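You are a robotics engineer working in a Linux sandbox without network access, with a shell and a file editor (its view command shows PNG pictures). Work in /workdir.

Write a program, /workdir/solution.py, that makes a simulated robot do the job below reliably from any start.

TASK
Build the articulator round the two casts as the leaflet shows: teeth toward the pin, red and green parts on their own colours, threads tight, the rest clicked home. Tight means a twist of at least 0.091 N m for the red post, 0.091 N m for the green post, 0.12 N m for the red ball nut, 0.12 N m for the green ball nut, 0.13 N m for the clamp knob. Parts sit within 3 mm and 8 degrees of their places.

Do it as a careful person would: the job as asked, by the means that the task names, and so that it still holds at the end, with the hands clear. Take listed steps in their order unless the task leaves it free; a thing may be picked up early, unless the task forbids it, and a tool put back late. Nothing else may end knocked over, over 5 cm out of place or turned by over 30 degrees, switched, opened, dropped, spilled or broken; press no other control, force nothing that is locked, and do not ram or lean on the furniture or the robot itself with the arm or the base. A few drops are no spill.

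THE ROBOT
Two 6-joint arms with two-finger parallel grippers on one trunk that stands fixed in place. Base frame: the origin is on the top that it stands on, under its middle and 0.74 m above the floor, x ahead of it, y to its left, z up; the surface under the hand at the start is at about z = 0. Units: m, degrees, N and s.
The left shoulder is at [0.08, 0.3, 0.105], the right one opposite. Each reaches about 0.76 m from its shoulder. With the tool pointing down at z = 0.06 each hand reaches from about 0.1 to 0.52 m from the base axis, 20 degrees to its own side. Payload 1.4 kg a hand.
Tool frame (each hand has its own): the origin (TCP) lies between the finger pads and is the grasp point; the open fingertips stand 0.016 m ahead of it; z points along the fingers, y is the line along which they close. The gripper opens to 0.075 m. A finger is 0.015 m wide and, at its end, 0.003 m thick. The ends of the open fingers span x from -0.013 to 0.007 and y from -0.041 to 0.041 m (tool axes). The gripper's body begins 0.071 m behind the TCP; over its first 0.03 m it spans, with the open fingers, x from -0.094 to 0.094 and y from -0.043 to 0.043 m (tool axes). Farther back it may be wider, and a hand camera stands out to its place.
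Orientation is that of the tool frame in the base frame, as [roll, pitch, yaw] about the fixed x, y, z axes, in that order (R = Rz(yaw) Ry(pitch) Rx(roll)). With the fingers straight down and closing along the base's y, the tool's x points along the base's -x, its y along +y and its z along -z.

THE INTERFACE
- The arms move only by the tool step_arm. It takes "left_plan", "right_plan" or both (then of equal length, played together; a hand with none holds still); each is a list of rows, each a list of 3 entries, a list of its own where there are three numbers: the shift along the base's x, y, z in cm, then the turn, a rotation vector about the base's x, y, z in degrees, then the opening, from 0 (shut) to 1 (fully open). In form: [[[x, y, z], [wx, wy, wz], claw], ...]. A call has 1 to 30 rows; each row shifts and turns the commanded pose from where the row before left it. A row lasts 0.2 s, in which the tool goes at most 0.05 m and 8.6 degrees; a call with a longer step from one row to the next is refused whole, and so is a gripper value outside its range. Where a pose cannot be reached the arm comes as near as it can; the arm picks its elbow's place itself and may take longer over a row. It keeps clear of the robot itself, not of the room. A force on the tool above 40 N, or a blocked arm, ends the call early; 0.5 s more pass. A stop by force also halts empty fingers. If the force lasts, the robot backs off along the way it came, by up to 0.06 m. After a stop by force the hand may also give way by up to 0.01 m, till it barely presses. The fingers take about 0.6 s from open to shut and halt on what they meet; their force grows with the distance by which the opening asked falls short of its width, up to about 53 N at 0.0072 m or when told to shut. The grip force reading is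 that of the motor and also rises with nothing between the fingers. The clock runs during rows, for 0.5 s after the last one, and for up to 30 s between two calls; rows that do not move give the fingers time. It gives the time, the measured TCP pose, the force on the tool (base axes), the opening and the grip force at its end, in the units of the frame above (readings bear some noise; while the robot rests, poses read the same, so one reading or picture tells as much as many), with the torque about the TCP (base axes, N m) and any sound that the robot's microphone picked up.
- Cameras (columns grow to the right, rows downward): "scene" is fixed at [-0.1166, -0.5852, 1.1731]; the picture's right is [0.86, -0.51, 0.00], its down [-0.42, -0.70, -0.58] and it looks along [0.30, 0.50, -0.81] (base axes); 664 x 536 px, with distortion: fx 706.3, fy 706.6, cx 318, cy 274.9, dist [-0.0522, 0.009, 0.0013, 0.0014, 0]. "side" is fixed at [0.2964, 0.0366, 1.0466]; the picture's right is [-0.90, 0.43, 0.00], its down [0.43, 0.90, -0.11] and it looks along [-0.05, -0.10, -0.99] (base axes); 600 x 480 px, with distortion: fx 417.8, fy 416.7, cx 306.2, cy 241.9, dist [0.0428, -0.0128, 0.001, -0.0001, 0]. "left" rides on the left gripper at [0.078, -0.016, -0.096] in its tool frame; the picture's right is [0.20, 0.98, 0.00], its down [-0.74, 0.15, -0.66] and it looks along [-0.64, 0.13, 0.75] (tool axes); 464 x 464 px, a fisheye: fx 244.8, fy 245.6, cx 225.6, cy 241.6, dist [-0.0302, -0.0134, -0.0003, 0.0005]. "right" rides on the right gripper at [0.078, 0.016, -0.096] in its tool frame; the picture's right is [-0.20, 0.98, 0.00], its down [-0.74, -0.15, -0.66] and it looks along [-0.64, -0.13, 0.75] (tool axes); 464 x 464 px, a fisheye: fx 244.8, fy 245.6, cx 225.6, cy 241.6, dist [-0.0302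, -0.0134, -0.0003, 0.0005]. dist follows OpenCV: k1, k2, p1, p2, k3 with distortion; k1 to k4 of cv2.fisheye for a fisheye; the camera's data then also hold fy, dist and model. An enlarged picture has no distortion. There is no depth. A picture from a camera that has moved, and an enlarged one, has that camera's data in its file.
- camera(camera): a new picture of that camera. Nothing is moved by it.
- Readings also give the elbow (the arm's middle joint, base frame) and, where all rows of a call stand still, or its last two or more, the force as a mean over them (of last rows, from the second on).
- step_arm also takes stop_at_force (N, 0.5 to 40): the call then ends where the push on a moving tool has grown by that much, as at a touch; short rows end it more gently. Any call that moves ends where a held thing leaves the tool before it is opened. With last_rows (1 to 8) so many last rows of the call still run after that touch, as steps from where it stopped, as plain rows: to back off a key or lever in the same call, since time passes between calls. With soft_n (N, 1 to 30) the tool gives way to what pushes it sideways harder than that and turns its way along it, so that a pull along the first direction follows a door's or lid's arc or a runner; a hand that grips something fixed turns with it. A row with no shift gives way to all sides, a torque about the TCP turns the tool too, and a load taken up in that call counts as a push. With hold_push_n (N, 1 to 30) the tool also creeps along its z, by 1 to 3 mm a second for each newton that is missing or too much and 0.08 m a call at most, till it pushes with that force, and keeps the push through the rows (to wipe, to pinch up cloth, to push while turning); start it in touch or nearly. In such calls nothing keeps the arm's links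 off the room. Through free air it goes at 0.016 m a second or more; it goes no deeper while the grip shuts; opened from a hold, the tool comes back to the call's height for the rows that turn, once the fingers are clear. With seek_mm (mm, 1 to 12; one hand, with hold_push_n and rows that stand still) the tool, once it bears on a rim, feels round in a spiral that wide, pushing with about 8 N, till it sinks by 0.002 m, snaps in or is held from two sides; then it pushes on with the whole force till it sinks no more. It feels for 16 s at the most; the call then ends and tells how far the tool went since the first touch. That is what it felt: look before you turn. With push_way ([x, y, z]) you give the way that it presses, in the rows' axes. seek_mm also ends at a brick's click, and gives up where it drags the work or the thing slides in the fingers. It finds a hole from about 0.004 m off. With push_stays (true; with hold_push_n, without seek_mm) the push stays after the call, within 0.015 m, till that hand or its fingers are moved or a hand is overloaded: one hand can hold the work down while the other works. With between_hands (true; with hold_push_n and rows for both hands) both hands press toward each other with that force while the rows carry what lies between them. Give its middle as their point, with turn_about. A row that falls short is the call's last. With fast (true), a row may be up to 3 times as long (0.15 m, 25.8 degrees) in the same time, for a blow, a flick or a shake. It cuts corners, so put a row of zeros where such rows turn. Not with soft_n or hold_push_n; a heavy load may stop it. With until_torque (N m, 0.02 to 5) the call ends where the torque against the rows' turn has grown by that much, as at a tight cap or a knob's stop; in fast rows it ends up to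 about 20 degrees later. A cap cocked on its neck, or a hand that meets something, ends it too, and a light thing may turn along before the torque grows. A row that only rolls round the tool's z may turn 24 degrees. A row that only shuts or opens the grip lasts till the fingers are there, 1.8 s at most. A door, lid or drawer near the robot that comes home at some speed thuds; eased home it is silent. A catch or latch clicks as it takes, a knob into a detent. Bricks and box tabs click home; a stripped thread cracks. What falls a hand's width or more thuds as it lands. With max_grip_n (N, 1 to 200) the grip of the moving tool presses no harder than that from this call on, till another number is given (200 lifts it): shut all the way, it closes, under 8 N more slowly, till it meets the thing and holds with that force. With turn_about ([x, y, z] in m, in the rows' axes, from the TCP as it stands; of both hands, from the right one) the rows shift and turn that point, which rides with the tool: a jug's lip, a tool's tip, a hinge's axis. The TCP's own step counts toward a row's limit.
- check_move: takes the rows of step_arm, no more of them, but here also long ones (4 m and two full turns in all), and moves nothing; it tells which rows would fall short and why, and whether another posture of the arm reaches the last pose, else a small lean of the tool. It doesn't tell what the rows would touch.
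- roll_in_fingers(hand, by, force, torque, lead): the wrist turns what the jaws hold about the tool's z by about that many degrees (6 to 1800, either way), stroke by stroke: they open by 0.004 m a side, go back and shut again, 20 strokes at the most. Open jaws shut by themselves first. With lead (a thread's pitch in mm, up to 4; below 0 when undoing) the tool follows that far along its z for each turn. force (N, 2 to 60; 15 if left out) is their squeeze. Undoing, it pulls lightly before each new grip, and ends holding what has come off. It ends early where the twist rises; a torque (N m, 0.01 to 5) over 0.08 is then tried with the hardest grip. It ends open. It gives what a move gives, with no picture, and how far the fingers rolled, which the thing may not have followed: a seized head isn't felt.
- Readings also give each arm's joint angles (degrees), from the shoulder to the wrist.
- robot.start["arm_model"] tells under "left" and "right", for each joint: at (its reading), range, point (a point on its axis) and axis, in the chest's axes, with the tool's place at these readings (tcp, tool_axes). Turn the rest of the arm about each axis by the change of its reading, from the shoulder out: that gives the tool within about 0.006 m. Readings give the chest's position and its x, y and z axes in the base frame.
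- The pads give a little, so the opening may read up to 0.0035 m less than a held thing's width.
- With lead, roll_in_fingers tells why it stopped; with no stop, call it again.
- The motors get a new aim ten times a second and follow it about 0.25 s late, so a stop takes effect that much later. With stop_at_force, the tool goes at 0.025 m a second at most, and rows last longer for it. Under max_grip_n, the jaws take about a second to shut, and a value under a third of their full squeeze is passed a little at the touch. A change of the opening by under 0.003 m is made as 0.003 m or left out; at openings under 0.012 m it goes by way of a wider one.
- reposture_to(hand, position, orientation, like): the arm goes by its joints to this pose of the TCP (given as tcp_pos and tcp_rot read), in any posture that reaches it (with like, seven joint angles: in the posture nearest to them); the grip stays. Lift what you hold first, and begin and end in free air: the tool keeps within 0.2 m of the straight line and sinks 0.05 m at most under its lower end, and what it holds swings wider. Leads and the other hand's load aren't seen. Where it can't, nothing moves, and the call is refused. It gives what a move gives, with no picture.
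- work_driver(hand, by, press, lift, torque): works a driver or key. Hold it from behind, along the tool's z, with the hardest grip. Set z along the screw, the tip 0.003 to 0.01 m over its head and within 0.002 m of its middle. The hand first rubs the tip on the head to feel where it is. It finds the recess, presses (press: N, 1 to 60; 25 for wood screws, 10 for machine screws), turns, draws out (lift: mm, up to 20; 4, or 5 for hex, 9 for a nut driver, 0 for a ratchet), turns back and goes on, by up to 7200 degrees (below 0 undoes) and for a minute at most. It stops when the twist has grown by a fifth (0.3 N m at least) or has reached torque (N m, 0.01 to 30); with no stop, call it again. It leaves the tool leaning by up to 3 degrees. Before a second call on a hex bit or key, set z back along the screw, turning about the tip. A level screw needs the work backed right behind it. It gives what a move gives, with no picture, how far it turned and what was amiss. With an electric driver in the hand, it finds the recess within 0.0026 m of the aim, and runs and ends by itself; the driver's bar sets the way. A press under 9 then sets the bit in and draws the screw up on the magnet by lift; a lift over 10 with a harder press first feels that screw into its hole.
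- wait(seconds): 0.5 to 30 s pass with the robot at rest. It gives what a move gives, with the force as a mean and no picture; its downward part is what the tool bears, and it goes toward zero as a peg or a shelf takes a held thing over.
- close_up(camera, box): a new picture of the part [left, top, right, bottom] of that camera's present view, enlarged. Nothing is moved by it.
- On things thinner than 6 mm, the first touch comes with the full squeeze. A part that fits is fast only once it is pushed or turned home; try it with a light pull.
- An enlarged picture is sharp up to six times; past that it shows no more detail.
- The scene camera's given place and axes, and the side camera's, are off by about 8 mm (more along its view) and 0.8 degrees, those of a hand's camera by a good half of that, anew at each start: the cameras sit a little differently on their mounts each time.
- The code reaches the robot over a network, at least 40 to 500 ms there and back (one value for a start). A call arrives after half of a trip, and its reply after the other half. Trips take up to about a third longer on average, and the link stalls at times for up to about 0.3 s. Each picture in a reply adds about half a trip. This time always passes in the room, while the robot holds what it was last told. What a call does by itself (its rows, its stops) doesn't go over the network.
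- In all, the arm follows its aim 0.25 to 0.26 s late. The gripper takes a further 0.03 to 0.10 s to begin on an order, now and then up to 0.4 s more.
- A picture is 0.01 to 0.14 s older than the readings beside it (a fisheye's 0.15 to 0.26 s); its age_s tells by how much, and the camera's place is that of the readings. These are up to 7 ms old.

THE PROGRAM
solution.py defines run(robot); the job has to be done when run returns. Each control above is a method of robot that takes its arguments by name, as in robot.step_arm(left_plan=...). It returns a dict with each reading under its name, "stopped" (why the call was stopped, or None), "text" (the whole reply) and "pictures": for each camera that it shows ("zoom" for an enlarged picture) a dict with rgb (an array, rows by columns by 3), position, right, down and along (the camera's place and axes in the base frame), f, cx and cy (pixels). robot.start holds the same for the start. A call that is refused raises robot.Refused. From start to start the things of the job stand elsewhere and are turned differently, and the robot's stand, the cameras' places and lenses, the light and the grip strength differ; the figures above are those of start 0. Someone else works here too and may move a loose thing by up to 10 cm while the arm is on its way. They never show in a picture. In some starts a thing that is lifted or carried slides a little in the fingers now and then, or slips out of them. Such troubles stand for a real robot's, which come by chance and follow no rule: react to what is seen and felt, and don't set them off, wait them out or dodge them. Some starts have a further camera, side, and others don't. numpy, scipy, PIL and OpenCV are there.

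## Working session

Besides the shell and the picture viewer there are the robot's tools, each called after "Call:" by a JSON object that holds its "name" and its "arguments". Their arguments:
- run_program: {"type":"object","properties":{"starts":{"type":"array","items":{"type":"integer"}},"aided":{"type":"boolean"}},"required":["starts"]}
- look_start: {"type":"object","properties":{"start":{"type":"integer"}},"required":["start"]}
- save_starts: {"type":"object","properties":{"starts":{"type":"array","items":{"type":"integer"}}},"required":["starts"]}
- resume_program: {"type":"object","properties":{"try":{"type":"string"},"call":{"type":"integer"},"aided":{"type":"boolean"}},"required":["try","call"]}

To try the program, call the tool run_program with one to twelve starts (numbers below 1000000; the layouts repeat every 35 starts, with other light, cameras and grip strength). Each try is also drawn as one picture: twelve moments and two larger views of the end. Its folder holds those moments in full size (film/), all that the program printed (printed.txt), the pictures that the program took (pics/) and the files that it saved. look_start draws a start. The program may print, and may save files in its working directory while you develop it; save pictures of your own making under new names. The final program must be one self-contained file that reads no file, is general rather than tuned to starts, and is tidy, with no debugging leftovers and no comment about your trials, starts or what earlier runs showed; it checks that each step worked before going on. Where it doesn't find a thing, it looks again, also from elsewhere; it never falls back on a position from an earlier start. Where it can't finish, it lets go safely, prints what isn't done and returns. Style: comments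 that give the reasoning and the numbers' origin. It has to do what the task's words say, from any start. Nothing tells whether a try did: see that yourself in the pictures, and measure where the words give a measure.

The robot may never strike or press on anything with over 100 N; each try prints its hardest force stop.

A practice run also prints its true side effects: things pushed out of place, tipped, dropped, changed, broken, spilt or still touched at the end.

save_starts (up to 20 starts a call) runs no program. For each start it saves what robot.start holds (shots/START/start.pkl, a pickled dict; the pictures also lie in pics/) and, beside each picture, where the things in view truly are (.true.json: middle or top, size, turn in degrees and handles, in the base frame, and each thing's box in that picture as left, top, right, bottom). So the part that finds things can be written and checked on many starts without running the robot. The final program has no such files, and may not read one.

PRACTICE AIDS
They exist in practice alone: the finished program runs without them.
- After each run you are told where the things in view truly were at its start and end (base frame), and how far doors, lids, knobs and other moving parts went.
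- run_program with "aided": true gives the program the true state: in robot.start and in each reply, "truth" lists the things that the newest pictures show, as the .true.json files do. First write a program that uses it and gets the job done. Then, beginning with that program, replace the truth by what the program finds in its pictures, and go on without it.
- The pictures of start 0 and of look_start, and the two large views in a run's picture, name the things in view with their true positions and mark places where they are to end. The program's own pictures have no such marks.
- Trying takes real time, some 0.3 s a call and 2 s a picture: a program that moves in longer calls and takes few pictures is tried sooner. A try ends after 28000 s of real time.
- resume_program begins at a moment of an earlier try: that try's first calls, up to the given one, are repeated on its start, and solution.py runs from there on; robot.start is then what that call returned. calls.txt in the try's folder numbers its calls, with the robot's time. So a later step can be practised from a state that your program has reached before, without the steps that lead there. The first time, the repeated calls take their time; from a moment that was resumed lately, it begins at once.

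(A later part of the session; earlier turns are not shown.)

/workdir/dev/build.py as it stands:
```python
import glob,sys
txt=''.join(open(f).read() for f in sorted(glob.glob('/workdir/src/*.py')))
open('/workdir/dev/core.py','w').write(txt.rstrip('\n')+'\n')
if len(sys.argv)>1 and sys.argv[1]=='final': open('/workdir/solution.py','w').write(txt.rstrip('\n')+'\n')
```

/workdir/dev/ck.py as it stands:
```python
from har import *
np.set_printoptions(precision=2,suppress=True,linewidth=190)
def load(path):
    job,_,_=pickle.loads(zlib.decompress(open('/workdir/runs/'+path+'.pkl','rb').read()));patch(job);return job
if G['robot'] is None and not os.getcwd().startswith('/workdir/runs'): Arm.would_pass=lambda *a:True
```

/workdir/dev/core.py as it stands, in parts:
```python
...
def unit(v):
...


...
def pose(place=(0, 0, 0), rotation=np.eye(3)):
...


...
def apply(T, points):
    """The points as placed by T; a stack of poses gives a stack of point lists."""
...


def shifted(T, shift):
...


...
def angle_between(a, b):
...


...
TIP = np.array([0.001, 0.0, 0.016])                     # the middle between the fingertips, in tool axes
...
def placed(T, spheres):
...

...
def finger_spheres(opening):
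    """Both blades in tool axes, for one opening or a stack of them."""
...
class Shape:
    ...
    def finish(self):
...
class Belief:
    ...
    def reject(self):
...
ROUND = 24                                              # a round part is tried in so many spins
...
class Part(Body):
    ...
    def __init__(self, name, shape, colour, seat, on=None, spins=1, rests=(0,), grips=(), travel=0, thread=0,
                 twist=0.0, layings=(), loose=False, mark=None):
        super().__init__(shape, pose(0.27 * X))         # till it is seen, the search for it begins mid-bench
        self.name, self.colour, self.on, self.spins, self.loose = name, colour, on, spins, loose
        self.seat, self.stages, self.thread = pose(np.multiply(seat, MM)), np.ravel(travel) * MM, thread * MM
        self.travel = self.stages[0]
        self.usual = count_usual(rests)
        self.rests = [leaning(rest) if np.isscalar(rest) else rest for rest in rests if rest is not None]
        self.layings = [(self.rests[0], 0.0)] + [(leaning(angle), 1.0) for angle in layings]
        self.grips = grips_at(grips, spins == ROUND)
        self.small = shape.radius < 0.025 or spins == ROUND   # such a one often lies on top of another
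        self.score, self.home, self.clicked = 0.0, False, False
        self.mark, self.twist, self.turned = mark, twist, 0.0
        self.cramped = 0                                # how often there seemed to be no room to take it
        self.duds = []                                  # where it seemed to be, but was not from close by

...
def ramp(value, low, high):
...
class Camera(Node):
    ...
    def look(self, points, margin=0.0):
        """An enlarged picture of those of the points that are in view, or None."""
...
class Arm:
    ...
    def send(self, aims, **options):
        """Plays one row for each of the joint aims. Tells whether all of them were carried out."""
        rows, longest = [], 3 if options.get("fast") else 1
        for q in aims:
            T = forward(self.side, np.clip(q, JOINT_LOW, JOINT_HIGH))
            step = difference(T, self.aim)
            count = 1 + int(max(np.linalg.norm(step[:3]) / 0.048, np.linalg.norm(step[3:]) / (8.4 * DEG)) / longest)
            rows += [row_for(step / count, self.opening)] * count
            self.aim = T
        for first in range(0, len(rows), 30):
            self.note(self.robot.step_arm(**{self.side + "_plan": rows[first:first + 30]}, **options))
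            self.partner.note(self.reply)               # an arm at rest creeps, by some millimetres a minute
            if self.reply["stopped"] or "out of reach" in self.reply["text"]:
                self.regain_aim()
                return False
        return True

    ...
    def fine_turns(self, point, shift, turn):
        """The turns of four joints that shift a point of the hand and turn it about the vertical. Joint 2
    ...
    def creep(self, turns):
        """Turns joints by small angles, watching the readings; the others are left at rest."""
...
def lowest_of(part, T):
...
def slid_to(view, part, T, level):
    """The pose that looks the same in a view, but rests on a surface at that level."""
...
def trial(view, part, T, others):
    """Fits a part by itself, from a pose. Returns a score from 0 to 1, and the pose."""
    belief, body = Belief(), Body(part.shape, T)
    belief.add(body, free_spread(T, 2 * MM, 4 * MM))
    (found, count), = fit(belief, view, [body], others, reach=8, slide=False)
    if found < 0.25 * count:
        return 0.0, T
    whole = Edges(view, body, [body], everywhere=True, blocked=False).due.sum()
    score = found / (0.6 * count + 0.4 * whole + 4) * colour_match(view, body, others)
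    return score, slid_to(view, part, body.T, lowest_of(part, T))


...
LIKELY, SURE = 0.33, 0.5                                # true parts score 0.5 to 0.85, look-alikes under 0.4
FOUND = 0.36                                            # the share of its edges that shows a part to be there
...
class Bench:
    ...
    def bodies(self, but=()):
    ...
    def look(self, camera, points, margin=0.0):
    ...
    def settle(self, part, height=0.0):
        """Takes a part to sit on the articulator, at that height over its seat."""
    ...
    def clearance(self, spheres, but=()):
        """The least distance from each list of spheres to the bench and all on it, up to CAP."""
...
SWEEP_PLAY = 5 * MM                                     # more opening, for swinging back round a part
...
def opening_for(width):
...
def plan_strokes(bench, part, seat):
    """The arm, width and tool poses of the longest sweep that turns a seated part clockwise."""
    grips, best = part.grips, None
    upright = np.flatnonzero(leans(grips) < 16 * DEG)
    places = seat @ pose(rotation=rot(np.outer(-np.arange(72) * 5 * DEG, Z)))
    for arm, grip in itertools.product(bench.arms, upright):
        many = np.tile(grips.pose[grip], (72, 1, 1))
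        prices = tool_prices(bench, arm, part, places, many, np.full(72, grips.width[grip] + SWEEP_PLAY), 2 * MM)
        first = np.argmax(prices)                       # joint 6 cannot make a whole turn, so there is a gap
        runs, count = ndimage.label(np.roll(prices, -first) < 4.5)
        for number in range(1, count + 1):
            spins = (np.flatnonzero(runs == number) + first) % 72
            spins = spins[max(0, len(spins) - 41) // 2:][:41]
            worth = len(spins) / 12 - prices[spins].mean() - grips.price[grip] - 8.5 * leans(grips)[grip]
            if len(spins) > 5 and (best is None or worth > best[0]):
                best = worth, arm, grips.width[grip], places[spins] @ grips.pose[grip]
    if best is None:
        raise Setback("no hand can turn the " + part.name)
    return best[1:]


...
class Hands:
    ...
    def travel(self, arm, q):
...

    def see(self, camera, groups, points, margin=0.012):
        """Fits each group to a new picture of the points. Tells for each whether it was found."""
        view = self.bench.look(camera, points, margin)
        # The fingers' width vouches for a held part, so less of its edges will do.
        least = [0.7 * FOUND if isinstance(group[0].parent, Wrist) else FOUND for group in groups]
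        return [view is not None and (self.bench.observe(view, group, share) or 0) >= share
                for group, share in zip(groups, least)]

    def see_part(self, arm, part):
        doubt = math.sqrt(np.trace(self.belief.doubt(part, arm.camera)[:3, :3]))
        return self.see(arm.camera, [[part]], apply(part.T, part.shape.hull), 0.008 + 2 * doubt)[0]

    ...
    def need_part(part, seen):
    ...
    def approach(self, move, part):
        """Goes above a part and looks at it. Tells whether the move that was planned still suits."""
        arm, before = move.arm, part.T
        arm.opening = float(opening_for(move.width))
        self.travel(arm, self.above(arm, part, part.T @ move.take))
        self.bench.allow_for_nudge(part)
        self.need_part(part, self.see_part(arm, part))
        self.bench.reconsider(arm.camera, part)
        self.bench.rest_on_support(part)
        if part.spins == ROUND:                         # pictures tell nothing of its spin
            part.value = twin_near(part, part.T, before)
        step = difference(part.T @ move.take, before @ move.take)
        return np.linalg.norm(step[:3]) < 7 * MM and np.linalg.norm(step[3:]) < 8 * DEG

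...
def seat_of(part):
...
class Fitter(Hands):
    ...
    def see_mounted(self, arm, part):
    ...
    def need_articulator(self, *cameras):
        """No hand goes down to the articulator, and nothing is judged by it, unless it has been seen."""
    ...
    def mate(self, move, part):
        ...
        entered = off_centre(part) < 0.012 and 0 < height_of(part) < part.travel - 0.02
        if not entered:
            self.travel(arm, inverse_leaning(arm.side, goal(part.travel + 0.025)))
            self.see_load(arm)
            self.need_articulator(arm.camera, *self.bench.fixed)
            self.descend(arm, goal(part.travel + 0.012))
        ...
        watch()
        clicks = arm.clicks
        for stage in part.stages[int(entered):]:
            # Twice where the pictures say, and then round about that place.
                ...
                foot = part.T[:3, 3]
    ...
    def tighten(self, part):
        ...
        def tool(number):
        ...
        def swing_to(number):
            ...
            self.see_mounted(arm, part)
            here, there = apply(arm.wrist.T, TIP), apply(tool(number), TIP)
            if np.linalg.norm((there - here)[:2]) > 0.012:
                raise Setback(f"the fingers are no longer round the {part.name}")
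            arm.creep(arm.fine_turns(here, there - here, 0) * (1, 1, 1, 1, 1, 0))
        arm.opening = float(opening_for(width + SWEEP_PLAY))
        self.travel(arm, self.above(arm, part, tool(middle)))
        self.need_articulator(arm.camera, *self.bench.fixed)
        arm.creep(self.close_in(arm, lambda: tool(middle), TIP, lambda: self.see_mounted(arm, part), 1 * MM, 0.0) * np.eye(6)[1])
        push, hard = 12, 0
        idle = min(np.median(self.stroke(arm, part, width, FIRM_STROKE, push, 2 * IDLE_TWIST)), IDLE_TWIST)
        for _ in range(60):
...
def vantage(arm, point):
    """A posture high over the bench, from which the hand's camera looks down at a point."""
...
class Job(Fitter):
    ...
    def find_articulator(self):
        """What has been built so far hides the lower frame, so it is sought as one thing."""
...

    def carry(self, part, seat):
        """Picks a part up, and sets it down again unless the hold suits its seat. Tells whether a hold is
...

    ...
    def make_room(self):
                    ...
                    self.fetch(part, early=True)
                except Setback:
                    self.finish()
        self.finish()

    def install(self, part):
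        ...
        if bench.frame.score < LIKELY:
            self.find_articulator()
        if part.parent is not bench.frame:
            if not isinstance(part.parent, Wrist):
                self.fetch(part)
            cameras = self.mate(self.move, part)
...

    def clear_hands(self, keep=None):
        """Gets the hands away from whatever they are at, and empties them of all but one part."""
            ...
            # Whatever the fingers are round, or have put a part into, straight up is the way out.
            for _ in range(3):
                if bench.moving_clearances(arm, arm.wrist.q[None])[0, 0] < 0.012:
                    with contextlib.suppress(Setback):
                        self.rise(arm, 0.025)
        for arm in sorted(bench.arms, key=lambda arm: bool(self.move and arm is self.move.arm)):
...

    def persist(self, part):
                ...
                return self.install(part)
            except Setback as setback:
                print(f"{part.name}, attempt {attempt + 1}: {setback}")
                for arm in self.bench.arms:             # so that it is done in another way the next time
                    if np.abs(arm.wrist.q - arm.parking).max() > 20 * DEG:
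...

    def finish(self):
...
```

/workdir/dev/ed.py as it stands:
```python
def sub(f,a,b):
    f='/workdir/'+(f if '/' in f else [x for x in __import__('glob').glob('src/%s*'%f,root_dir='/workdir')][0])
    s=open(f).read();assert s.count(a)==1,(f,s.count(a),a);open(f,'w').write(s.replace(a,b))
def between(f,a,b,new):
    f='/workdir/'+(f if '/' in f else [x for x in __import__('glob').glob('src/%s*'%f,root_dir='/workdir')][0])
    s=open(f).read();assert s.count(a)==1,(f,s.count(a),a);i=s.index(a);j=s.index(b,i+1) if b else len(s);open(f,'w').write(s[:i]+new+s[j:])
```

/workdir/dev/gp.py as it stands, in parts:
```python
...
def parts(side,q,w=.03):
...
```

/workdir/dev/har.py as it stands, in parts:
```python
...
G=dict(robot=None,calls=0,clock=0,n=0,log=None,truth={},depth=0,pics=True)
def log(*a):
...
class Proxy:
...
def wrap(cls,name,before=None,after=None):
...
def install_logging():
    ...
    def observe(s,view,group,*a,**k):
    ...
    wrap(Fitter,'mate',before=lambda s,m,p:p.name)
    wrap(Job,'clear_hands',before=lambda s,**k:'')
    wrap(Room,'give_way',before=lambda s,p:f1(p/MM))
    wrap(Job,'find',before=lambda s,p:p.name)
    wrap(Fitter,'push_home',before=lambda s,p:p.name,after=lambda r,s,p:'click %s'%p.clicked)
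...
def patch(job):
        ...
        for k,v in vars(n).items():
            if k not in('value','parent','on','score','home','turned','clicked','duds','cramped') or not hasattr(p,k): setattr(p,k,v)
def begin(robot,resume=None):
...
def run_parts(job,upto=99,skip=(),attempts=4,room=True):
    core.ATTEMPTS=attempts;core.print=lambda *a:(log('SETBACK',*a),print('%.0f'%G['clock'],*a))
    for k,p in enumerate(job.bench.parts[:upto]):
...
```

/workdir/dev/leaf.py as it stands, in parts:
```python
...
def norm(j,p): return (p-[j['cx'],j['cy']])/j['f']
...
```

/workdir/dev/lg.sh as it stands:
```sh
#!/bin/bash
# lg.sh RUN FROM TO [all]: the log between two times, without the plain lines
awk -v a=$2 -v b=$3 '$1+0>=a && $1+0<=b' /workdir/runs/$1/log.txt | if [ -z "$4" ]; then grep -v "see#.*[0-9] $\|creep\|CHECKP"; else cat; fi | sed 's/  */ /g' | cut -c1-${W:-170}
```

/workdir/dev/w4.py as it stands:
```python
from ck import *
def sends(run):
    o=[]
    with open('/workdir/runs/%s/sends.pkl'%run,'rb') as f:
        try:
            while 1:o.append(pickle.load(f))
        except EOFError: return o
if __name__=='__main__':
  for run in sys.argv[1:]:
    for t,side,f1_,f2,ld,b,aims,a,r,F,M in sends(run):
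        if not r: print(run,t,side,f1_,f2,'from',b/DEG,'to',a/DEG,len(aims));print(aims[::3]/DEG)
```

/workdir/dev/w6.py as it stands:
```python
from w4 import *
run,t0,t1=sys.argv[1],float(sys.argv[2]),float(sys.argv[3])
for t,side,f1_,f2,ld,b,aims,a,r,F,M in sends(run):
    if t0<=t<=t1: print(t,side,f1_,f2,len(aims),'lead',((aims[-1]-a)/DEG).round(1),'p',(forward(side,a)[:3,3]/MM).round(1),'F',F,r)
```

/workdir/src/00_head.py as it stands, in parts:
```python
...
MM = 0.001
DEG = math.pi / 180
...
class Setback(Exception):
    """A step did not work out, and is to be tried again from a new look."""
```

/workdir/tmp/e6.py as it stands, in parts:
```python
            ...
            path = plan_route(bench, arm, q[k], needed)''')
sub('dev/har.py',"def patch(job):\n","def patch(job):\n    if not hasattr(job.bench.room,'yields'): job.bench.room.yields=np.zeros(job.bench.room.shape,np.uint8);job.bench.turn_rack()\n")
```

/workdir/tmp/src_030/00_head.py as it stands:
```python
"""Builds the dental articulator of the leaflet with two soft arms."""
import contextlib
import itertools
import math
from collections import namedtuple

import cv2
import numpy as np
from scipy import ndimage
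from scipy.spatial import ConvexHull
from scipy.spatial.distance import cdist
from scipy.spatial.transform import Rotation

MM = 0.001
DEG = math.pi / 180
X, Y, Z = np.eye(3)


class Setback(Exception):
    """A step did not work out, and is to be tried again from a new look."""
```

```bash
cd /workdir; for r in 54 58 60 61 62 42 65 59 51; do echo -n "$r: "; grep "TRUE" runs/037_start$r/log.txt | awk '{n=split($0,a,"frame \\["); printf "%s ", a[n]}' | sed 's/\.0//g; s/\] /:/g' | tr ' ' ',' | sed 's/\(:-\?[0-9]*\),/\1 /g' | tr ' ' '\n' | uniq | tr '\n' ' '; echo; done; grep -n "=====\|see_articulator" runs/037_start62/log.txt | awk '{print $1,$2,$3,$4,$5,$6,$NF}' | cut -d: -f2 | tr -s ' ' | head -70
```

```text
54: 253,-261:-79 254,-261:-79 258,-259:-73 256,-271:-92 256,-271:-93 
58: 250,126:-4 249,127:-3 250,128:-3 250,127:-4 250,127:-3 249,127:-2 249,126:-3 
60: 302,233:-92 303,232:-92 302,233:-92 302,232:-93 
61: 302,132:-101 
62: 339,30:-94 339,29:-94 339,30:-94 356,54:-120 
42: 287,220:-92 288,220:-92 287,219:-92 288,219:-91 288,220:-91 
65: 305,224:-89 305,225:-89 305,224:-89 
59: 210,78:-102 211,78:-102 211,77:-102 211,77:-101 212,77:-102 
51: 259,140:-91 260,140:-91 259,140:-91 260,140:-91 
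 147.2 ===== red post post
 185.9 see_articulator = right True -93.8
 198.3 see_articulator = left True -93.9
 237.5 see_articulator = left True -94.5
 413.1 see_articulator = left True -94.6
 427.1 see_articulator = left True -94.9
 442.6 see_articulator = left True -95.0
 445.7 see_articulator = left True -94.9
 445.7 ===== green post post
 491.4 see_articulator = right True -94.0
 501.8 see_articulator = left True -94.2
 538.3 see_articulator = right True -94.7
 713.4 see_articulator = right True -94.1
 727.6 see_articulator = right True -94.6
 731.6 see_articulator = right True -95.3
 731.6 ===== cross bar bar
 772.8 see_articulator = left True -94.5
 786.5 see_articulator = right True -94.3
 824.1 ===== red ball nut nut
 842.0 see_articulator = left True -94.3
 852.3 see_articulator = right True -94.1
 879.7 see_articulator = left True -94.2
1122.8 see_articulator = left True yaw -93.6
1140.8 see_articulator = left True yaw -93.9
1159.8 see_articulator = left True yaw -93.9
1162.7 see_articulator = left True yaw -93.9
1162.7 ===== green ball nut nut
1196.8 see_articulator = right True yaw -93.7
1207.5 see_articulator = left True yaw -94.0
1243.4 see_articulator = right True yaw -93.6
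1509.6 see_articulator = right True yaw -94.2
1524.8 see_articulator = right True yaw -119.9
1528.5 see_articulator = right True yaw -119.9
1528.5 ===== black plate plate
1560.3 see_articulator = left True yaw -119.9
1574.6 see_articulator = right True yaw -119.7
1629.6 ===== pin table table
1650.9 see_articulator = left True yaw -120.0
1661.6 see_articulator = right True yaw -119.6
1691.6 ===== lower cast cast
1724.6 see_articulator = right True yaw -119.9
1734.5 see_articulator = left True yaw -119.9
1759.7 ===== upper cast cast
1856.0 see_articulator = left True yaw -120.0
1868.2 see_articulator = right True yaw -119.8
1904.9 ===== orange plate plate
1986.2 see_articulator = left True yaw -119.6
2001.3 see_articulator = right True yaw -119.7
2027.7 ===== upper frame frame
2053.5 see_articulator = left True yaw -119.6
2064.5 see_articulator = right True yaw -119.3
2104.5 ===== guide pin pin
2128.0 see_articulator = right True yaw -119.3
2137.8 see_articulator = left True yaw -119.9
2192.0 ===== clamp knob knob
2235.5 see_articulator = left True yaw -119.6
2252.2 see_articulator = right True yaw -119.6
2284.9 see_articulator = left True yaw -120.0
2565.6 see_articulator = left True yaw -119.9
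2582.9 see_articulator = left True yaw -120.0
2587.4 see_articulator = left True yaw -120.1
2587.4 ===== support pin pin
2627.2 see_articulator = left True yaw -119.8
2640.8 see_articulator = right True yaw -119.3
2684.9 see_articulator = left True yaw -120.1
2703.2 ===== joint cap cap
2733.6 see_articulator = left True yaw -119.7
2744.8 see_articulator = right True yaw -119.3
2780.5 see_articulator = left True yaw -119.5
2800.8 ===== joint cap cap
```

```bash
cd /workdir; W=150 dev/lg.sh 037_start62 1450 1530; cd dev; python3 w6.py 037_start62 1509 1526; grep -h "stroke.*push 1[26]\|stroke.*push 20\|=====.*\(post\|nut\|knob\)" ../runs/037_start{58,60,62,42,54}/log.txt | sed 's/  */ /g; s/stroke = //; s/0\.\([0-9]\)/.\1/g' | awk '/=====/{print; next} $4+0<100' | cut -c1-90
```

```text
1456.2 stroke = 200 left 113 push 0 lim 0.00 
1470.0 stroke = 93 left 20 push 0 lim 0.00 
1493.5 stroke = 40 left -20 push 12 lim 0.34 0.13 0.14 0.18 0.18 0.20 0.20 0.21 0.24
1509.6 stroke = 40 left -39 push 12 lim 0.34 0.26 0.30 0.36 0.37
1509.6 see_articulator = right True yaw -94.2
1524.8 stroke = 40 left -45 push 12 lim 0.34 0.84 0.86
1524.8 see_articulator = right True yaw -119.9
1528.5 see_articulator = right True yaw -119.9
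1528.5 tighten = turned 2205
1528.5 TRUE green ball nut rel [50.1 56.2 98.0] yaw 0 tilt 0 z [86.0 111.0] frame [356.0 54.0] -120.0
1528.5 ===== black plate
1528.5 plan black plate left final=True tilt 8>7 take[-0.2 0.2 1.6] q[-67 -5 137 56 3 -19]>[-49 21 103 53 -7 116] 0.9s
1509.6 right set_grip stroke 1 lead [-0.3  0.  -0.3 -0.2 -0.5  0.1] p [398.  -21.3 105.9] F [-0.4 -0.9 -1.3] True
1513.1 right follow g 7 lead [ 0.3 -1.9  1.   0.3 -1.  -1. ] p [394.3 -24.8 107.4] F [8.2 6.3 1.3] True
1514.7 right creep g 2 lead [-0.1  1.6 -0.5  0.1 -1.1  0.2] p [394.4 -24.6 102.4] F [-8.7 -7.6 -4.5] True
1515.8 right creep g 2 lead [-0.1 -0.2 -0.4  0.  -0.8  0.1] p [394.3 -24.2 100.9] F [3.2 3.2 1.2] True
1516.6 right relax creep 1 lead [-0.1 -0.2 -0.2 -0.2 -0.6  0.1] p [394.5 -24.5 100.7] F [-5.8 -3.8 -4.1] True
1517.7 right set_grip stroke 1 lead [-0.7 -0.2 -0.2 -2.1  0.8  0.6] p [383.  -23.6 101. ] F [-6.2 -3.8 -0.3] True
1519.2 right follow g 4 lead [-0.8  4.6  1.2 -2.7 -0.4  4.8] p [382.3 -23.   98.7] F [-7.2 -6.7  8.9] True
1521.0 right follow g 6 lead [-1.   2.1  1.9 -1.5 -0.5  5.1] p [381.4 -22.7  99.8] F [ 7.3  6.4 13.4] True
1522.5 right ease_off stroke 4 lead [-0.3 -0.1 -0.5  0.  -0.5  0.1] p [380.6 -21.7 101. ] F [ 0.2 -0.1 -1.6] True
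1523.3 right relax ease_off 1 lead [-0.2 -0.  -0.3 -0.1 -0.5  0.3] p [380.5 -21.6 100.9] F [-4.1 -4.3  0.9] True
1524.8 right set_grip stroke 1 lead [-0.1 -0.1 -0.3 -0.1 -0.5  0.4] p [380.8 -21.9 100.9] F [-4.7 -3.4 -3.9] True
 133.3 ===== red post
 357.8 40 left 2 push 12 lim .28 .22 .25 .28 .30
 37.4 40 left -6 push 12 lim .28 .32 .32
 372.9 ===== green post
 603.1 40 left -11 push 12 lim .33 .19 .23 .24 .27 .32 .39 .57
 618.0 40 left -19 push 12 lim .33 .46 .54
 734.0 ===== red ball nut
1034.9 40 left -20 push 12 lim .36 .10 .11 .12 .16 .23 .27 .29 .34
1051.5 40 left -34 push 12 lim .36 .35 .43 .48
1064.2 40 left -52 push 12 lim .36 .29 .34 .47 .52
1067.0 ===== green ball nut
1415.4 40 left 16 push 12 lim .29 .51 .82
1438.2 40 left -23 push 12 lim .29 .11 .11 .12 .12 .13 .19 .24 .26
1454.3 40 left -30 push 12 lim .29 .37 .44
1464.4 40 left -38 push 12 lim .29 .32 .44
2026.7 ===== clamp knob
233.5 40 left -18 push 12 lim .37 .15 .19 .19 .20 .22 .24 .26 .26
2345.6 40 left -32 push 12 lim .37 .33 .38 .40
2361.8 40 left -49 push 12 lim .37 .28 .34 .38 .48
 135.1 ===== red post
 369.9 40 left -18 push 12 lim .34 .18 .21 .22 .27 .30 .32 .33 .44
 387.0 40 left -36 push 12 lim .34 .26 .33 .39 .43
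 399.6 40 left -44 push 12 lim .34 .36 .40
 402.1 ===== green post
 641.9 40 left -18 push 12 lim .34 .17 .20 .25 .27 .29 .31 .35 .41
 657.1 40 left -26 push 12 lim .34 .34 .40
 735.5 ===== red ball nut
1093.0 40 left -18 push 12 lim .35 .11 .15 .15 .20 .22 .26 .33 .35
1107.0 40 left -32 push 12 lim .35 .28 .40 .40
1122.9 40 left -49 push 12 lim .35 .23 .25 .43 .48
1125.7 ===== green ball nut
1447.8 40 left -19 push 12 lim .34 .11 .16 .18 .21 .27 .28 .36 .41
1459.0 40 left -26 push 12 lim .34 .48 .55
2055.0 ===== clamp knob
2348.3 40 left -18 push 12 lim .35 .17 .18 .19 .19 .20 .20 .20 .22
2362.1 40 left -35 push 12 lim .35 .28 .34 .38 .43
2375.3 40 left -42 push 12 lim .35 .42 .49
 147.2 ===== red post
 413.1 40 left -18 push 12 lim .30 .15 .15 .19 .22 .25 .25 .29 .32
 427.1 40 left -36 push 12 lim .30 .16 .26 .45 .46
 442.6 40 left -53 push 12 lim .30 .19 .25 .44 .45
 445.7 ===== green post
 713.4 40 left -17 push 12 lim .33 .16 .20 .24 .28 .32 .32 .45 .50
 727.6 40 left -24 push 12 lim .33 .44 .50
 824.1 ===== red ball nut
1122.8 40 left -18 push 12 lim .33 .16 .16 .17 .19 .25 .29 .31 .33
114.8 40 left -31 push 12 lim .33 .30 .37 .41
1159.8 40 left -49 push 12 lim .33 .22 .23 .38 .45
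1162.7 ===== green ball nut
1493.5 40 left -20 push 12 lim .34 .13 .14 .18 .18 .20 .20 .21 .24
1509.6 40 left -39 push 12 lim .34 .26 .30 .36 .37
1524.8 40 left -45 push 12 lim .34 .84 .86
2192.0 ===== clamp knob
2545.6 40 left -19 push 12 lim .36 .16 .18 .20 .21 .21 .22 .22 .23
2565.6 40 left -46 push 12 lim .36 .20 .25 .29 .34 .42 .47
2582.9 40 left -53 push 12 lim .36 .47 .57
 135.1 ===== red post
 373.7 40 left -11 push 12 lim .33 .24 .24 .30 .30 .31 .33 .54
 387.7 40 left -18 push 12 lim .33 .47 .54
 39.4 ===== green post
 626.9 40 left -18 push 12 lim .33 .16 .21 .21 .26 .27 .31 .34 .42
 646.6 40 left -41 push 12 lim .33 .26 .29 .33 .42 .45
 744.2 ===== red ball nut
1065.3 40 left -19 push 12 lim .32 .09 .11 .11 .14 .14 .17 .22 .26
1076.2 40 left -27 push 12 lim .32 .38 .41
1092.2 40 left -39 push 12 lim .32 .31 .38 .50
1095.1 ===== green ball nut
1452.3 40 left -18 push 12 lim .28 .04 .06 .07 .07 .09 .11 .13 .16
1463.9 40 left -31 push 12 lim .28 .21 .28 .30
1486.0 40 left -58 push 12 lim .28 .19 .19 .27 .27 .32 .36
2218.5 ===== clamp knob
2564.6 40 left -17 push 12 lim .22 .10 .11 .12 .12 .12 .13 .16 .16
2584.1 40 left -25 push 12 lim .22 .23 .30
260.9 40 left -33 push 12 lim .22 .31 .33
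 148.4 ===== red post
 389.3 40 left -18 push 12 lim .29 .13 .17 .17 .20 .22 .24 .25 .28
 403.2 40 left -35 push 12 lim .29 .18 .29 .44 .45
 416.9 40 left -53 push 12 lim .29 .17 .29 .44 .44
 419.8 ===== green post
 652.0 40 left -19 push 12 lim .28 .13 .16 .18 .19 .21 .25 .25 .26
 666.5 40 left -31 push 12 lim .28 .17 .31 .43
 682.8 40 left -49 push 12 lim .28 .20 .27 .42 .47
 777.3 ===== red ball nut
1106.9 40 left -19 push 12 lim .27 .03 .04 .04 .04 .04 .04 .06 .07
1127.6 40 left -58 push 12 lim .27 .07 .08 .12 .14 .17 .18 .19 .19
1147.1 40 left -76 push 12 lim .27 .23 .26 .27 .31
116.0 40 left -89 push 12 lim .27 .19 .33 .35
1163.0 ===== green ball nut
1748.1 40 left -19 push 12 lim .40 .07 .10 .15 .16 .17 .21 .21 .21
1773.5 40 left -57 push 12 lim .36 .20 .22 .24 .27 .29 .31 .33 .38
1799.9 40 left -95 push 12 lim .36 -.03 .07 .08 .09 .11 .13 .14 .19
1815.1 40 left -102 push 12 lim .36 .45 .47
1829.5 40 left -109 push 12 lim .36 .42 .45
2404.7 ===== clamp knob
2703.8 40 left -20 push 12 lim .35 .09 .09 .10 .10 .11 .11 .17 .19
2717.9 40 left -38 push 12 lim .35 .26 .29 .36 .39
2736.8 40 left -47 push 12 lim .35 .36 .38
```

```bash
cd /workdir/dev; cat > e1.py <<'E'
from ed import *
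between('74','''            here, there = apply(arm.wrist.T, TIP), apply(tool(number), TIP)
''','''        arm.opening = float(opening_for(width + SWEEP_PLAY))''','''            align(number)

        def align(number):
            """Set too low, the fingers would grip what lies under the part as well."""
            for _ in range(4):
                here = apply(arm.wrist.T, TIP)
                step = apply(tool(number), TIP) - here
                if np.linalg.norm(step[:2]) > 0.012:
                    raise Setback(f"the fingers are no longer round the {part.name}")
                if np.linalg.norm(step[:2]) < 1.5 * MM and -2.5 * MM < step[2] < 1.5 * MM:
                    return
                arm.creep(arm.fine_turns(here, step + 0.5 * MM * Z, 0) * (1, 1, 1, 1, 1, 0))
''')
sub('74','''self.see_mounted(arm, part), 1 * MM, 0.0) * np.eye(6)[1])
''','''self.see_mounted(arm, part), 1 * MM, 0.0) * np.eye(6)[1])
        align(middle)
''')
sub('66','''            if len(spins) > 5 and''','''            fingers = placed(places[spins] @ grips.pose[grip], finger_spheres(opening_for(grips.width[grip])))
            worth -= 2 * ramp(bench.clearance(fingers, [part]).min(), 5 * MM, 1 * MM)
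            if len(spins) > 5 and''')
sub('60','''    return score, slid_to(view, part, body.T, lowest_of(part, T))''','''    if part.spins == ROUND and part.mark:               # a disc that is seen edge on looks like any stripe
        score *= 0.6 + 0.4 * ramp(abs(unit(view.T[:3, 3] - T[:3, 3]) @ body.T[:3, 2]), 0.1, 0.35)
    return score, slid_to(view, part, body.T, lowest_of(part, T))''')
sub('70','''    def see(self, camera, groups, points, margin=0.012):''','''    def see(self, camera, groups, points, margin=0.012, least=FOUND):''')
sub('70','''        least = [0.7 * FOUND if isinstance(group[0].parent, Wrist) else FOUND for group in groups]
        return [view is not None and (self.bench.observe(view, group, share) or 0) >= share
                for group, share in zip(groups, least)]

    def see_part(self, arm, part):''','''        shares = [0.7 * least if isinstance(group[0].parent, Wrist) else least for group in groups]
        return [view is not None and (self.bench.observe(view, group, share) or 0) >= share
                for group, share in zip(groups, shares)]

    def see_part(self, arm, part, least=FOUND):''')
sub('70','0.008 + 2 * doubt)[0]','0.008 + 2 * doubt, least)[0]')
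sub('70','''        self.need_part(part, self.see_part(arm, part))
''','''        # The few edges of a small part are more easily matched by chance.
        self.need_part(part, self.see_part(arm, part, FOUND + 0.06 * part.small))
''')
sub('80','''    def carry(self, part, seat):''','''    def find_at_seat(self, part):
        """A part that was lost over its seat may well have dropped into place."""
        bench, part.offered = self.bench, False
        arm = bench.arms[int(bench.frame.T[1, 3] < 0)]
        self.travel(arm, vantage(arm, part.on.T[:3, 3]))
        self.need_articulator(arm.camera, *bench.fixed)
        for camera in [arm.camera, *bench.fixed]:
            seat = shifted(seat_of(part), Z * part.thread)
            view = bench.look(camera, apply(seat, part.shape.hull), 0.015)
            score, T = trial(view, part, seat, bench.bodies([part])) if view else (0.0, seat)
            if score > LIKELY and np.linalg.norm((T - seat)[:2, 3]) < 5 * MM:
                part.score = score
                return bench.settle(part, part.thread)

    def carry(self, part, seat):''')
sub('80','''            self.find_articulator()
''','''            self.find_articulator()
        if part.offered and part.score < LIKELY:
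            self.find_at_seat(part)
''')
sub('38','''        self.score, self.home, self.clicked = 0.0, False, False
''','''        self.score, self.home, self.clicked = 0.0, False, False
        self.offered = False                            # whether it has been brought down to its seat
''')
sub('74','''        clicks = arm.clicks
        for stage''','''        clicks, part.offered = arm.clicks, True
        for stage''')
sub('dev/har.py',"'duds','cramped')","'duds','cramped','offered')")
sub('dev/har.py',"    wrap(Job,'find',","    wrap(Job,'find_at_seat',after=lambda r,s,p:'%s %.2f'%(p.name,p.score))\n    wrap(Job,'find',")
E
python3 e1.py; python3 build.py; cat ../src/00_head.py ../src/36_belief.py; cat > s1.py <<'E'
from ck import *
for c in sys.argv[1:]:
    job=load(c);B=job.bench;o=[]
    for p in B.parts[1:]:
        p.score=1;B.settle(p,0)
        if p.thread:
            t=time.time();a,wd,T=plan_strokes(B,p,seat_of(p));o.append('%s %s%d/%.0f tip %.1f %.1fs'%(p.name,a.side[0],5*len(T)-5,angle_between(T[0,:3,2],-Z)/DEG,(apply(T[0],TIP)[2]-seat_of(p)[2,3])/MM,time.time()-t))
        p.home=True
    print(c,' | '.join(o))
E
python3 s1.py 037_start{54,62,58,42}/ck_01
```

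```text
"""Builds the dental articulator of the leaflet with two soft arms."""
import contextlib
import itertools
import math
import re
from collections import namedtuple

import cv2
import numpy as np
from scipy import ndimage
from scipy.spatial import ConvexHull
from scipy.spatial.distance import cdist
from scipy.spatial.transform import Rotation

MM = 0.001
DEG = math.pi / 180
X, Y, Z = np.eye(3)


class Setback(Exception):
    """A step did not work out, and is to be tried again from a new look."""


# ======================================================================================
# What is believed about the arms, the cameras and the parts: one extended Kalman filter. The
# readings are off by degrees, so every picture of a part also calibrates the arm that took it.
# A twist is (speed at the base origin, turn), so that a point p moves by speed + turn x p.
# ======================================================================================

def skew(v):
    return np.array([[0, -v[2], v[1]], [v[2], 0, -v[0]], [-v[1], v[0], 0]])


def twist_from_step(T):
    """Turns a step of pose T, as nudged() takes it, into a twist."""
    matrix = np.eye(6)
    matrix[:3, 3:] = skew(T[:3, 3])
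    return matrix


class Node:
    """A pose within its parent's."""

    def __init__(self, value, parent=None):
        self.value, self.parent = value, parent

    @property
    def T(self):
        return self.value if self.parent is None else self.parent.T @ self.value

    def changed(self, value, step):
        return nudged(value, step)

    def twists(self):
        """The twist that each of its own unknowns gives it."""
        outer = np.eye(3) if self.parent is None else self.parent.T[:3, :3]
        return twist_from_step(self.T) @ np.kron(np.eye(2), outer)


class Body(Node):
    def __init__(self, shape, value, parent=None):
        super().__init__(value, parent)
        self.shape = shape


class Wrist(Node):
    """The true tool pose of an arm. Its unknowns are six joint offsets, six amounts of play, and
    how far joints 2 to 4 sag under the arm's weight (radians per N m)."""

    # The offsets are the task's "2 to 6 degrees"; play and sag were measured against a fixed part.
    PLAY = np.array([0.16, 0.1, 0.12, 0.1, 0.1, 0.16]) * DEG
    SPREAD = np.r_[np.array([1.2, 1.2, 1.5, 2.0, 1.5, 3.0]) * DEG, PLAY, np.array([0.1, 0.25, 0.4]) * DEG]
    USUAL_TORQUES = (7.0, 4.7, 0.0)                     # over the middle of the bench

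    def __init__(self, side, reading):
        super().__init__(np.r_[np.zeros(12), np.array([0.05, 0.3, 0.3]) * DEG])
        self.side, self.reading = side, reading
        self.cache = None, None, None

    def error(self, reading):
        """True joint angles less the read ones."""
        error = self.value[:6] + self.value[6:12]
        error[1:4] += self.value[12:] * (weight_torques(reading) - self.USUAL_TORQUES)
        return error

    @property
    def q(self):
        return self.reading + self.error(self.reading)

    @property
    def T(self):
        if self.cache[0] is not self.value or self.cache[1] is not self.reading:
            self.cache = self.value, self.reading, forward(self.side, self.q)
        return self.cache[2]

    def changed(self, value, step):
        return value + step

    def twists(self):
        joints = twist_from_step(self.T) @ jacobian(self.side, self.q)
        return np.c_[joints, joints, joints[:, 1:4] * (weight_torques(self.reading) - self.USUAL_TORQUES)]


class Belief:
    """Evidence is first proposed, which moves the nodes, and then either accepted or rejected."""

    def __init__(self):
        self.slots, self.covariance = {}, np.zeros((0, 0))
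        self.before = self.step = self.after = None

    def add(self, node, spread):
        """Takes a node in, or forgets all that was known of it; spread are standard deviations."""
        if node not in self.slots:
            count = len(self.covariance)
            self.slots[node] = slice(count, count + len(spread))
            self.covariance = np.pad(self.covariance, (0, len(spread)))
        self.covariance[self.slots[node]] = self.covariance[:, self.slots[node]] = 0
        self.loosen(node, spread)

    def loosen(self, node, spread):
        spread = np.asarray(spread, float)
        self.covariance[self.slots[node], self.slots[node]] += np.diag(spread ** 2) if spread.ndim == 1 else spread

    def twists(self, node):
        """The twist that each unknown gives a node."""
        matrix = np.zeros((6, len(self.covariance)))
        while node is not None:
            if node in self.slots:
                matrix[:, self.slots[node]] = node.twists()
            node = node.parent
        return matrix

    def doubt(self, node, against=None, point=None):
        """Covariance of the shift (at point) and turn of a node as seen from another."""
        rows = np.linalg.inv(twist_from_step(node.T if point is None else pose(point))) @ (
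            self.twists(node) - self.twists(against))
        return rows @ self.covariance @ rows.T

    def hand_over(self, node, parent):
        """Gives a node another parent, leaving it where it is."""
        relative, T = self.twists(node) - self.twists(parent), node.T
        node.parent, node.value = parent, T if parent is None else inv(parent.T) @ T
        change = np.eye(len(self.covariance))
        change[self.slots[node]] = np.linalg.solve(node.twists(), relative)
        self.covariance = change @ self.covariance @ change.T

    def move_arm(self, wrist, reading):
        """A joint that has turned by a degree or so has taken up its play anew."""
        kept = np.exp(-np.abs(reading - wrist.reading) / (1.0 * DEG) - 0.03)
        scale = np.ones(len(self.covariance))
        scale[self.slots[wrist]][6:12] = kept
        self.covariance *= np.outer(scale, scale)
        drift = 0.15 * DEG * np.sqrt(np.abs(reading - wrist.reading))   # for all that this model leaves out
        self.loosen(wrist, np.r_[drift, wrist.PLAY * np.sqrt(1 - kept ** 2), np.zeros(3)])
        wrist.value, wrist.reading = wrist.value * scale[self.slots[wrist]], reading

    def propose(self, evidence):
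        """One Gauss-Newton step. Each item of evidence holds the rows that make a measured quantity
        of the unknowns, its information matrix, and that matrix times what the quantity lacks."""
        count = len(self.covariance)
        if self.before is None:
            self.before, self.step = {node: node.value for node in self.slots}, np.zeros(count)
        information, pull = np.zeros((count, count)), np.zeros(count)
        for rows, weight, lack in evidence:
            information += rows.T @ weight @ rows
            pull += rows.T @ lack
        used = np.flatnonzero(information.any(0))
        information, reach = information[np.ix_(used, used)], self.covariance[:, used]
        gain = reach @ np.linalg.inv(np.eye(len(used)) + information @ reach[used])
        self.step = gain @ (pull[used] + information @ self.step[used])
        self.after = gain @ information, reach
        for node, slot in self.slots.items():
            if self.step[slot].any() or node.value is not self.before[node]:
                node.value = node.changed(self.before[node], self.step[slot])

    def surprise(self):
        """By how many standard deviations the proposal moves the unknown that it moves most."""
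        return np.abs(self.step / np.sqrt(np.diag(self.covariance) + 1e-14)).max()

    def accept(self):
        covariance = self.covariance - self.after[0] @ self.after[1].T
        self.covariance, self.before = (covariance + covariance.T) / 2, None

    def reject(self):
        for node, value in (self.before or {}).items():
            node.value = value
        self.before = None

    def state(self, node, point, direction, lack, spread, against=None):
        """Accepts as known that a point of a node lies farther along a direction by lack."""
        row = np.r_[direction, np.cross(point, direction)] @ (self.twists(node) - self.twists(against))
        self.propose([(row[None], np.array([[spread ** -2.0]]), np.array([lack * spread ** -2.0]))])
        self.accept()

037_start54/ck_01 red post r200/0 tip 33.0 0.7s | green post r200/0 tip 33.0 0.7s | red ball nut r200/0 tip 5.0 0.7s | green ball nut r200/0 tip 5.0 0.8s | clamp knob r200/0 tip 5.2 0.6s
037_start62/ck_01 red post l200/0 tip 33.0 0.7s | green post r200/8 tip 33.1 0.9s | red ball nut l200/7 tip 5.0 0.6s | green ball nut r185/8 tip 5.0 0.6s | clamp knob l180/7 tip 5.3 0.6s
037_start58/ck_01 red post l200/0 tip 38.2 0.7s | green post l200/0 tip 33.0 0.7s | red ball nut l200/0 tip 5.0 0.7s | green ball nut l200/0 tip 5.0 0.7s | clamp knob l200/0 tip 5.2 0.7s
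037_start42/ck_01 red post l200/0 tip 33.0 0.7s | green post l200/0 tip 33.0 0.7s | red ball nut l200/0 tip 5.0 0.7s | green ball nut l200/0 tip 5.0 0.7s | clamp knob l200/0 tip 5.2 0.7s
```

```bash
cd /workdir/dev; cat > e1.py <<'E'
from ed import *
sub('50','''        rows, longest = [], 3 if options.get("fast") else 1
''','''        if np.isnan(aims).any():
            raise Setback("the arm does not reach")
        rows, longest = [], 3 if options.get("fast") else 1
''')
sub('80','''            except Setback as setback:
                print(f"{part.name}, attempt {attempt + 1}: {setback}")
''','''            except Exception as setback:                # also a refused call, or a fit that has no solution
                print(f"{part.name}, attempt {attempt + 1}: {setback}")
                self.belief.reject()
''')
sub('80','''                except Setback:
                    self.finish()
''','''                except Exception:                       # it is tried again when its turn has come
                    self.finish()
''')
sub('80','''        for _ in range(3):
            with contextlib.suppress(Setback):
                return self.clear_hands()
''','''        for _ in range(4):
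            self.belief.reject()
            with contextlib.suppress(Exception):
                return self.clear_hands()
''')
sub('80','''    except Setback as setback:
        print("Given up:", setback)''','''    except Exception as setback:
        print("Given up:", setback)''')
sub('dev/har.py',"core.print=lambda *a:(log('SETBACK',*a),print('%.0f'%G['clock'],*a))","core.print=lambda *a:(log('SETBACK',*a),print('%.0f'%G['clock'],*a),isinstance(sys.exc_info()[1],Setback) or log('BUG',traceback.format_exc()))")
sub('dev/har.py',"    wrap(Job,'clear_hands',before=lambda s,**k:'')","    wrap(Job,'clear_hands',before=lambda s,**k:traceback.format_exc()[-700:] if sys.exc_info()[1] else '')\n    wrap(Arm,'set_grip',after=lambda r,a,o,**k:'w%.1f F%.0f'%(a.width/MM,a.reply[a.side+'_grip_force']) if k.get('max_grip_n',0)>20 else None)")
E
python3 e1.py; python3 build.py; cat > lint.py <<'E'
import symtable,builtins,sys,ast,re
src=open(sys.argv[1] if len(sys.argv)>1 else 'core.py').read();top=symtable.symtable(src,'x','exec')
g={s.get_name() for s in top.get_symbols() if s.is_assigned() or s.is_imported() or s.is_namespace()}|set(dir(builtins))
def walk(t):
    for s in t.get_symbols():
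        if s.is_global() and s.is_referenced() and s.get_name() not in g: print('undefined',s.get_name(),t.get_name(),t.get_lineno())
        if t.get_type()=='function' and s.is_local() and s.is_assigned() and not s.is_referenced() and s.get_name()!='_' and not any(s.get_name() in [x.get_name() for x in c.get_symbols()] for c in t.get_children()): print('unused local',s.get_name(),t.get_name(),t.get_lineno())
    for c in t.get_children(): walk(c)
walk(top)
for n in set(re.findall(r'^\s*(?:def|class) (\w+)',src,re.M))|{x for x in g if x not in dir(builtins)}:
    if len(re.findall(r'\b%s\b'%n,src))<2 and n not in('run','__init__'): print('unused',n)
print('longest line',max(map(len,src.split('\n'))))
E
python3 lint.py; cat ../solution.py
```

```text
unused local sides lathe 330
unused local side horseshoe 485
unused local k horseshoe 485
unused local uu steps 984
unused local uv steps 984
unused local vv steps 984
unused local tolerance fit 1173
unused local times follow 1392
unused local start sink 1461
unused local rest ease_off 1471
unused local middle look_alikes 1589
unused local turns look_alikes 1589
unused local others reconsider 1824
unused local grey search 1865
unused local tips plan_route 2175
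unused local spheres plan_viewpoint 2228
unused local view see 2373
longest line 130
import sys; sys.path.insert(0,'/workdir/dev')
from har import *
def run(robot):
    run_parts(begin(robot), 99, attempts=6, room=True)
```

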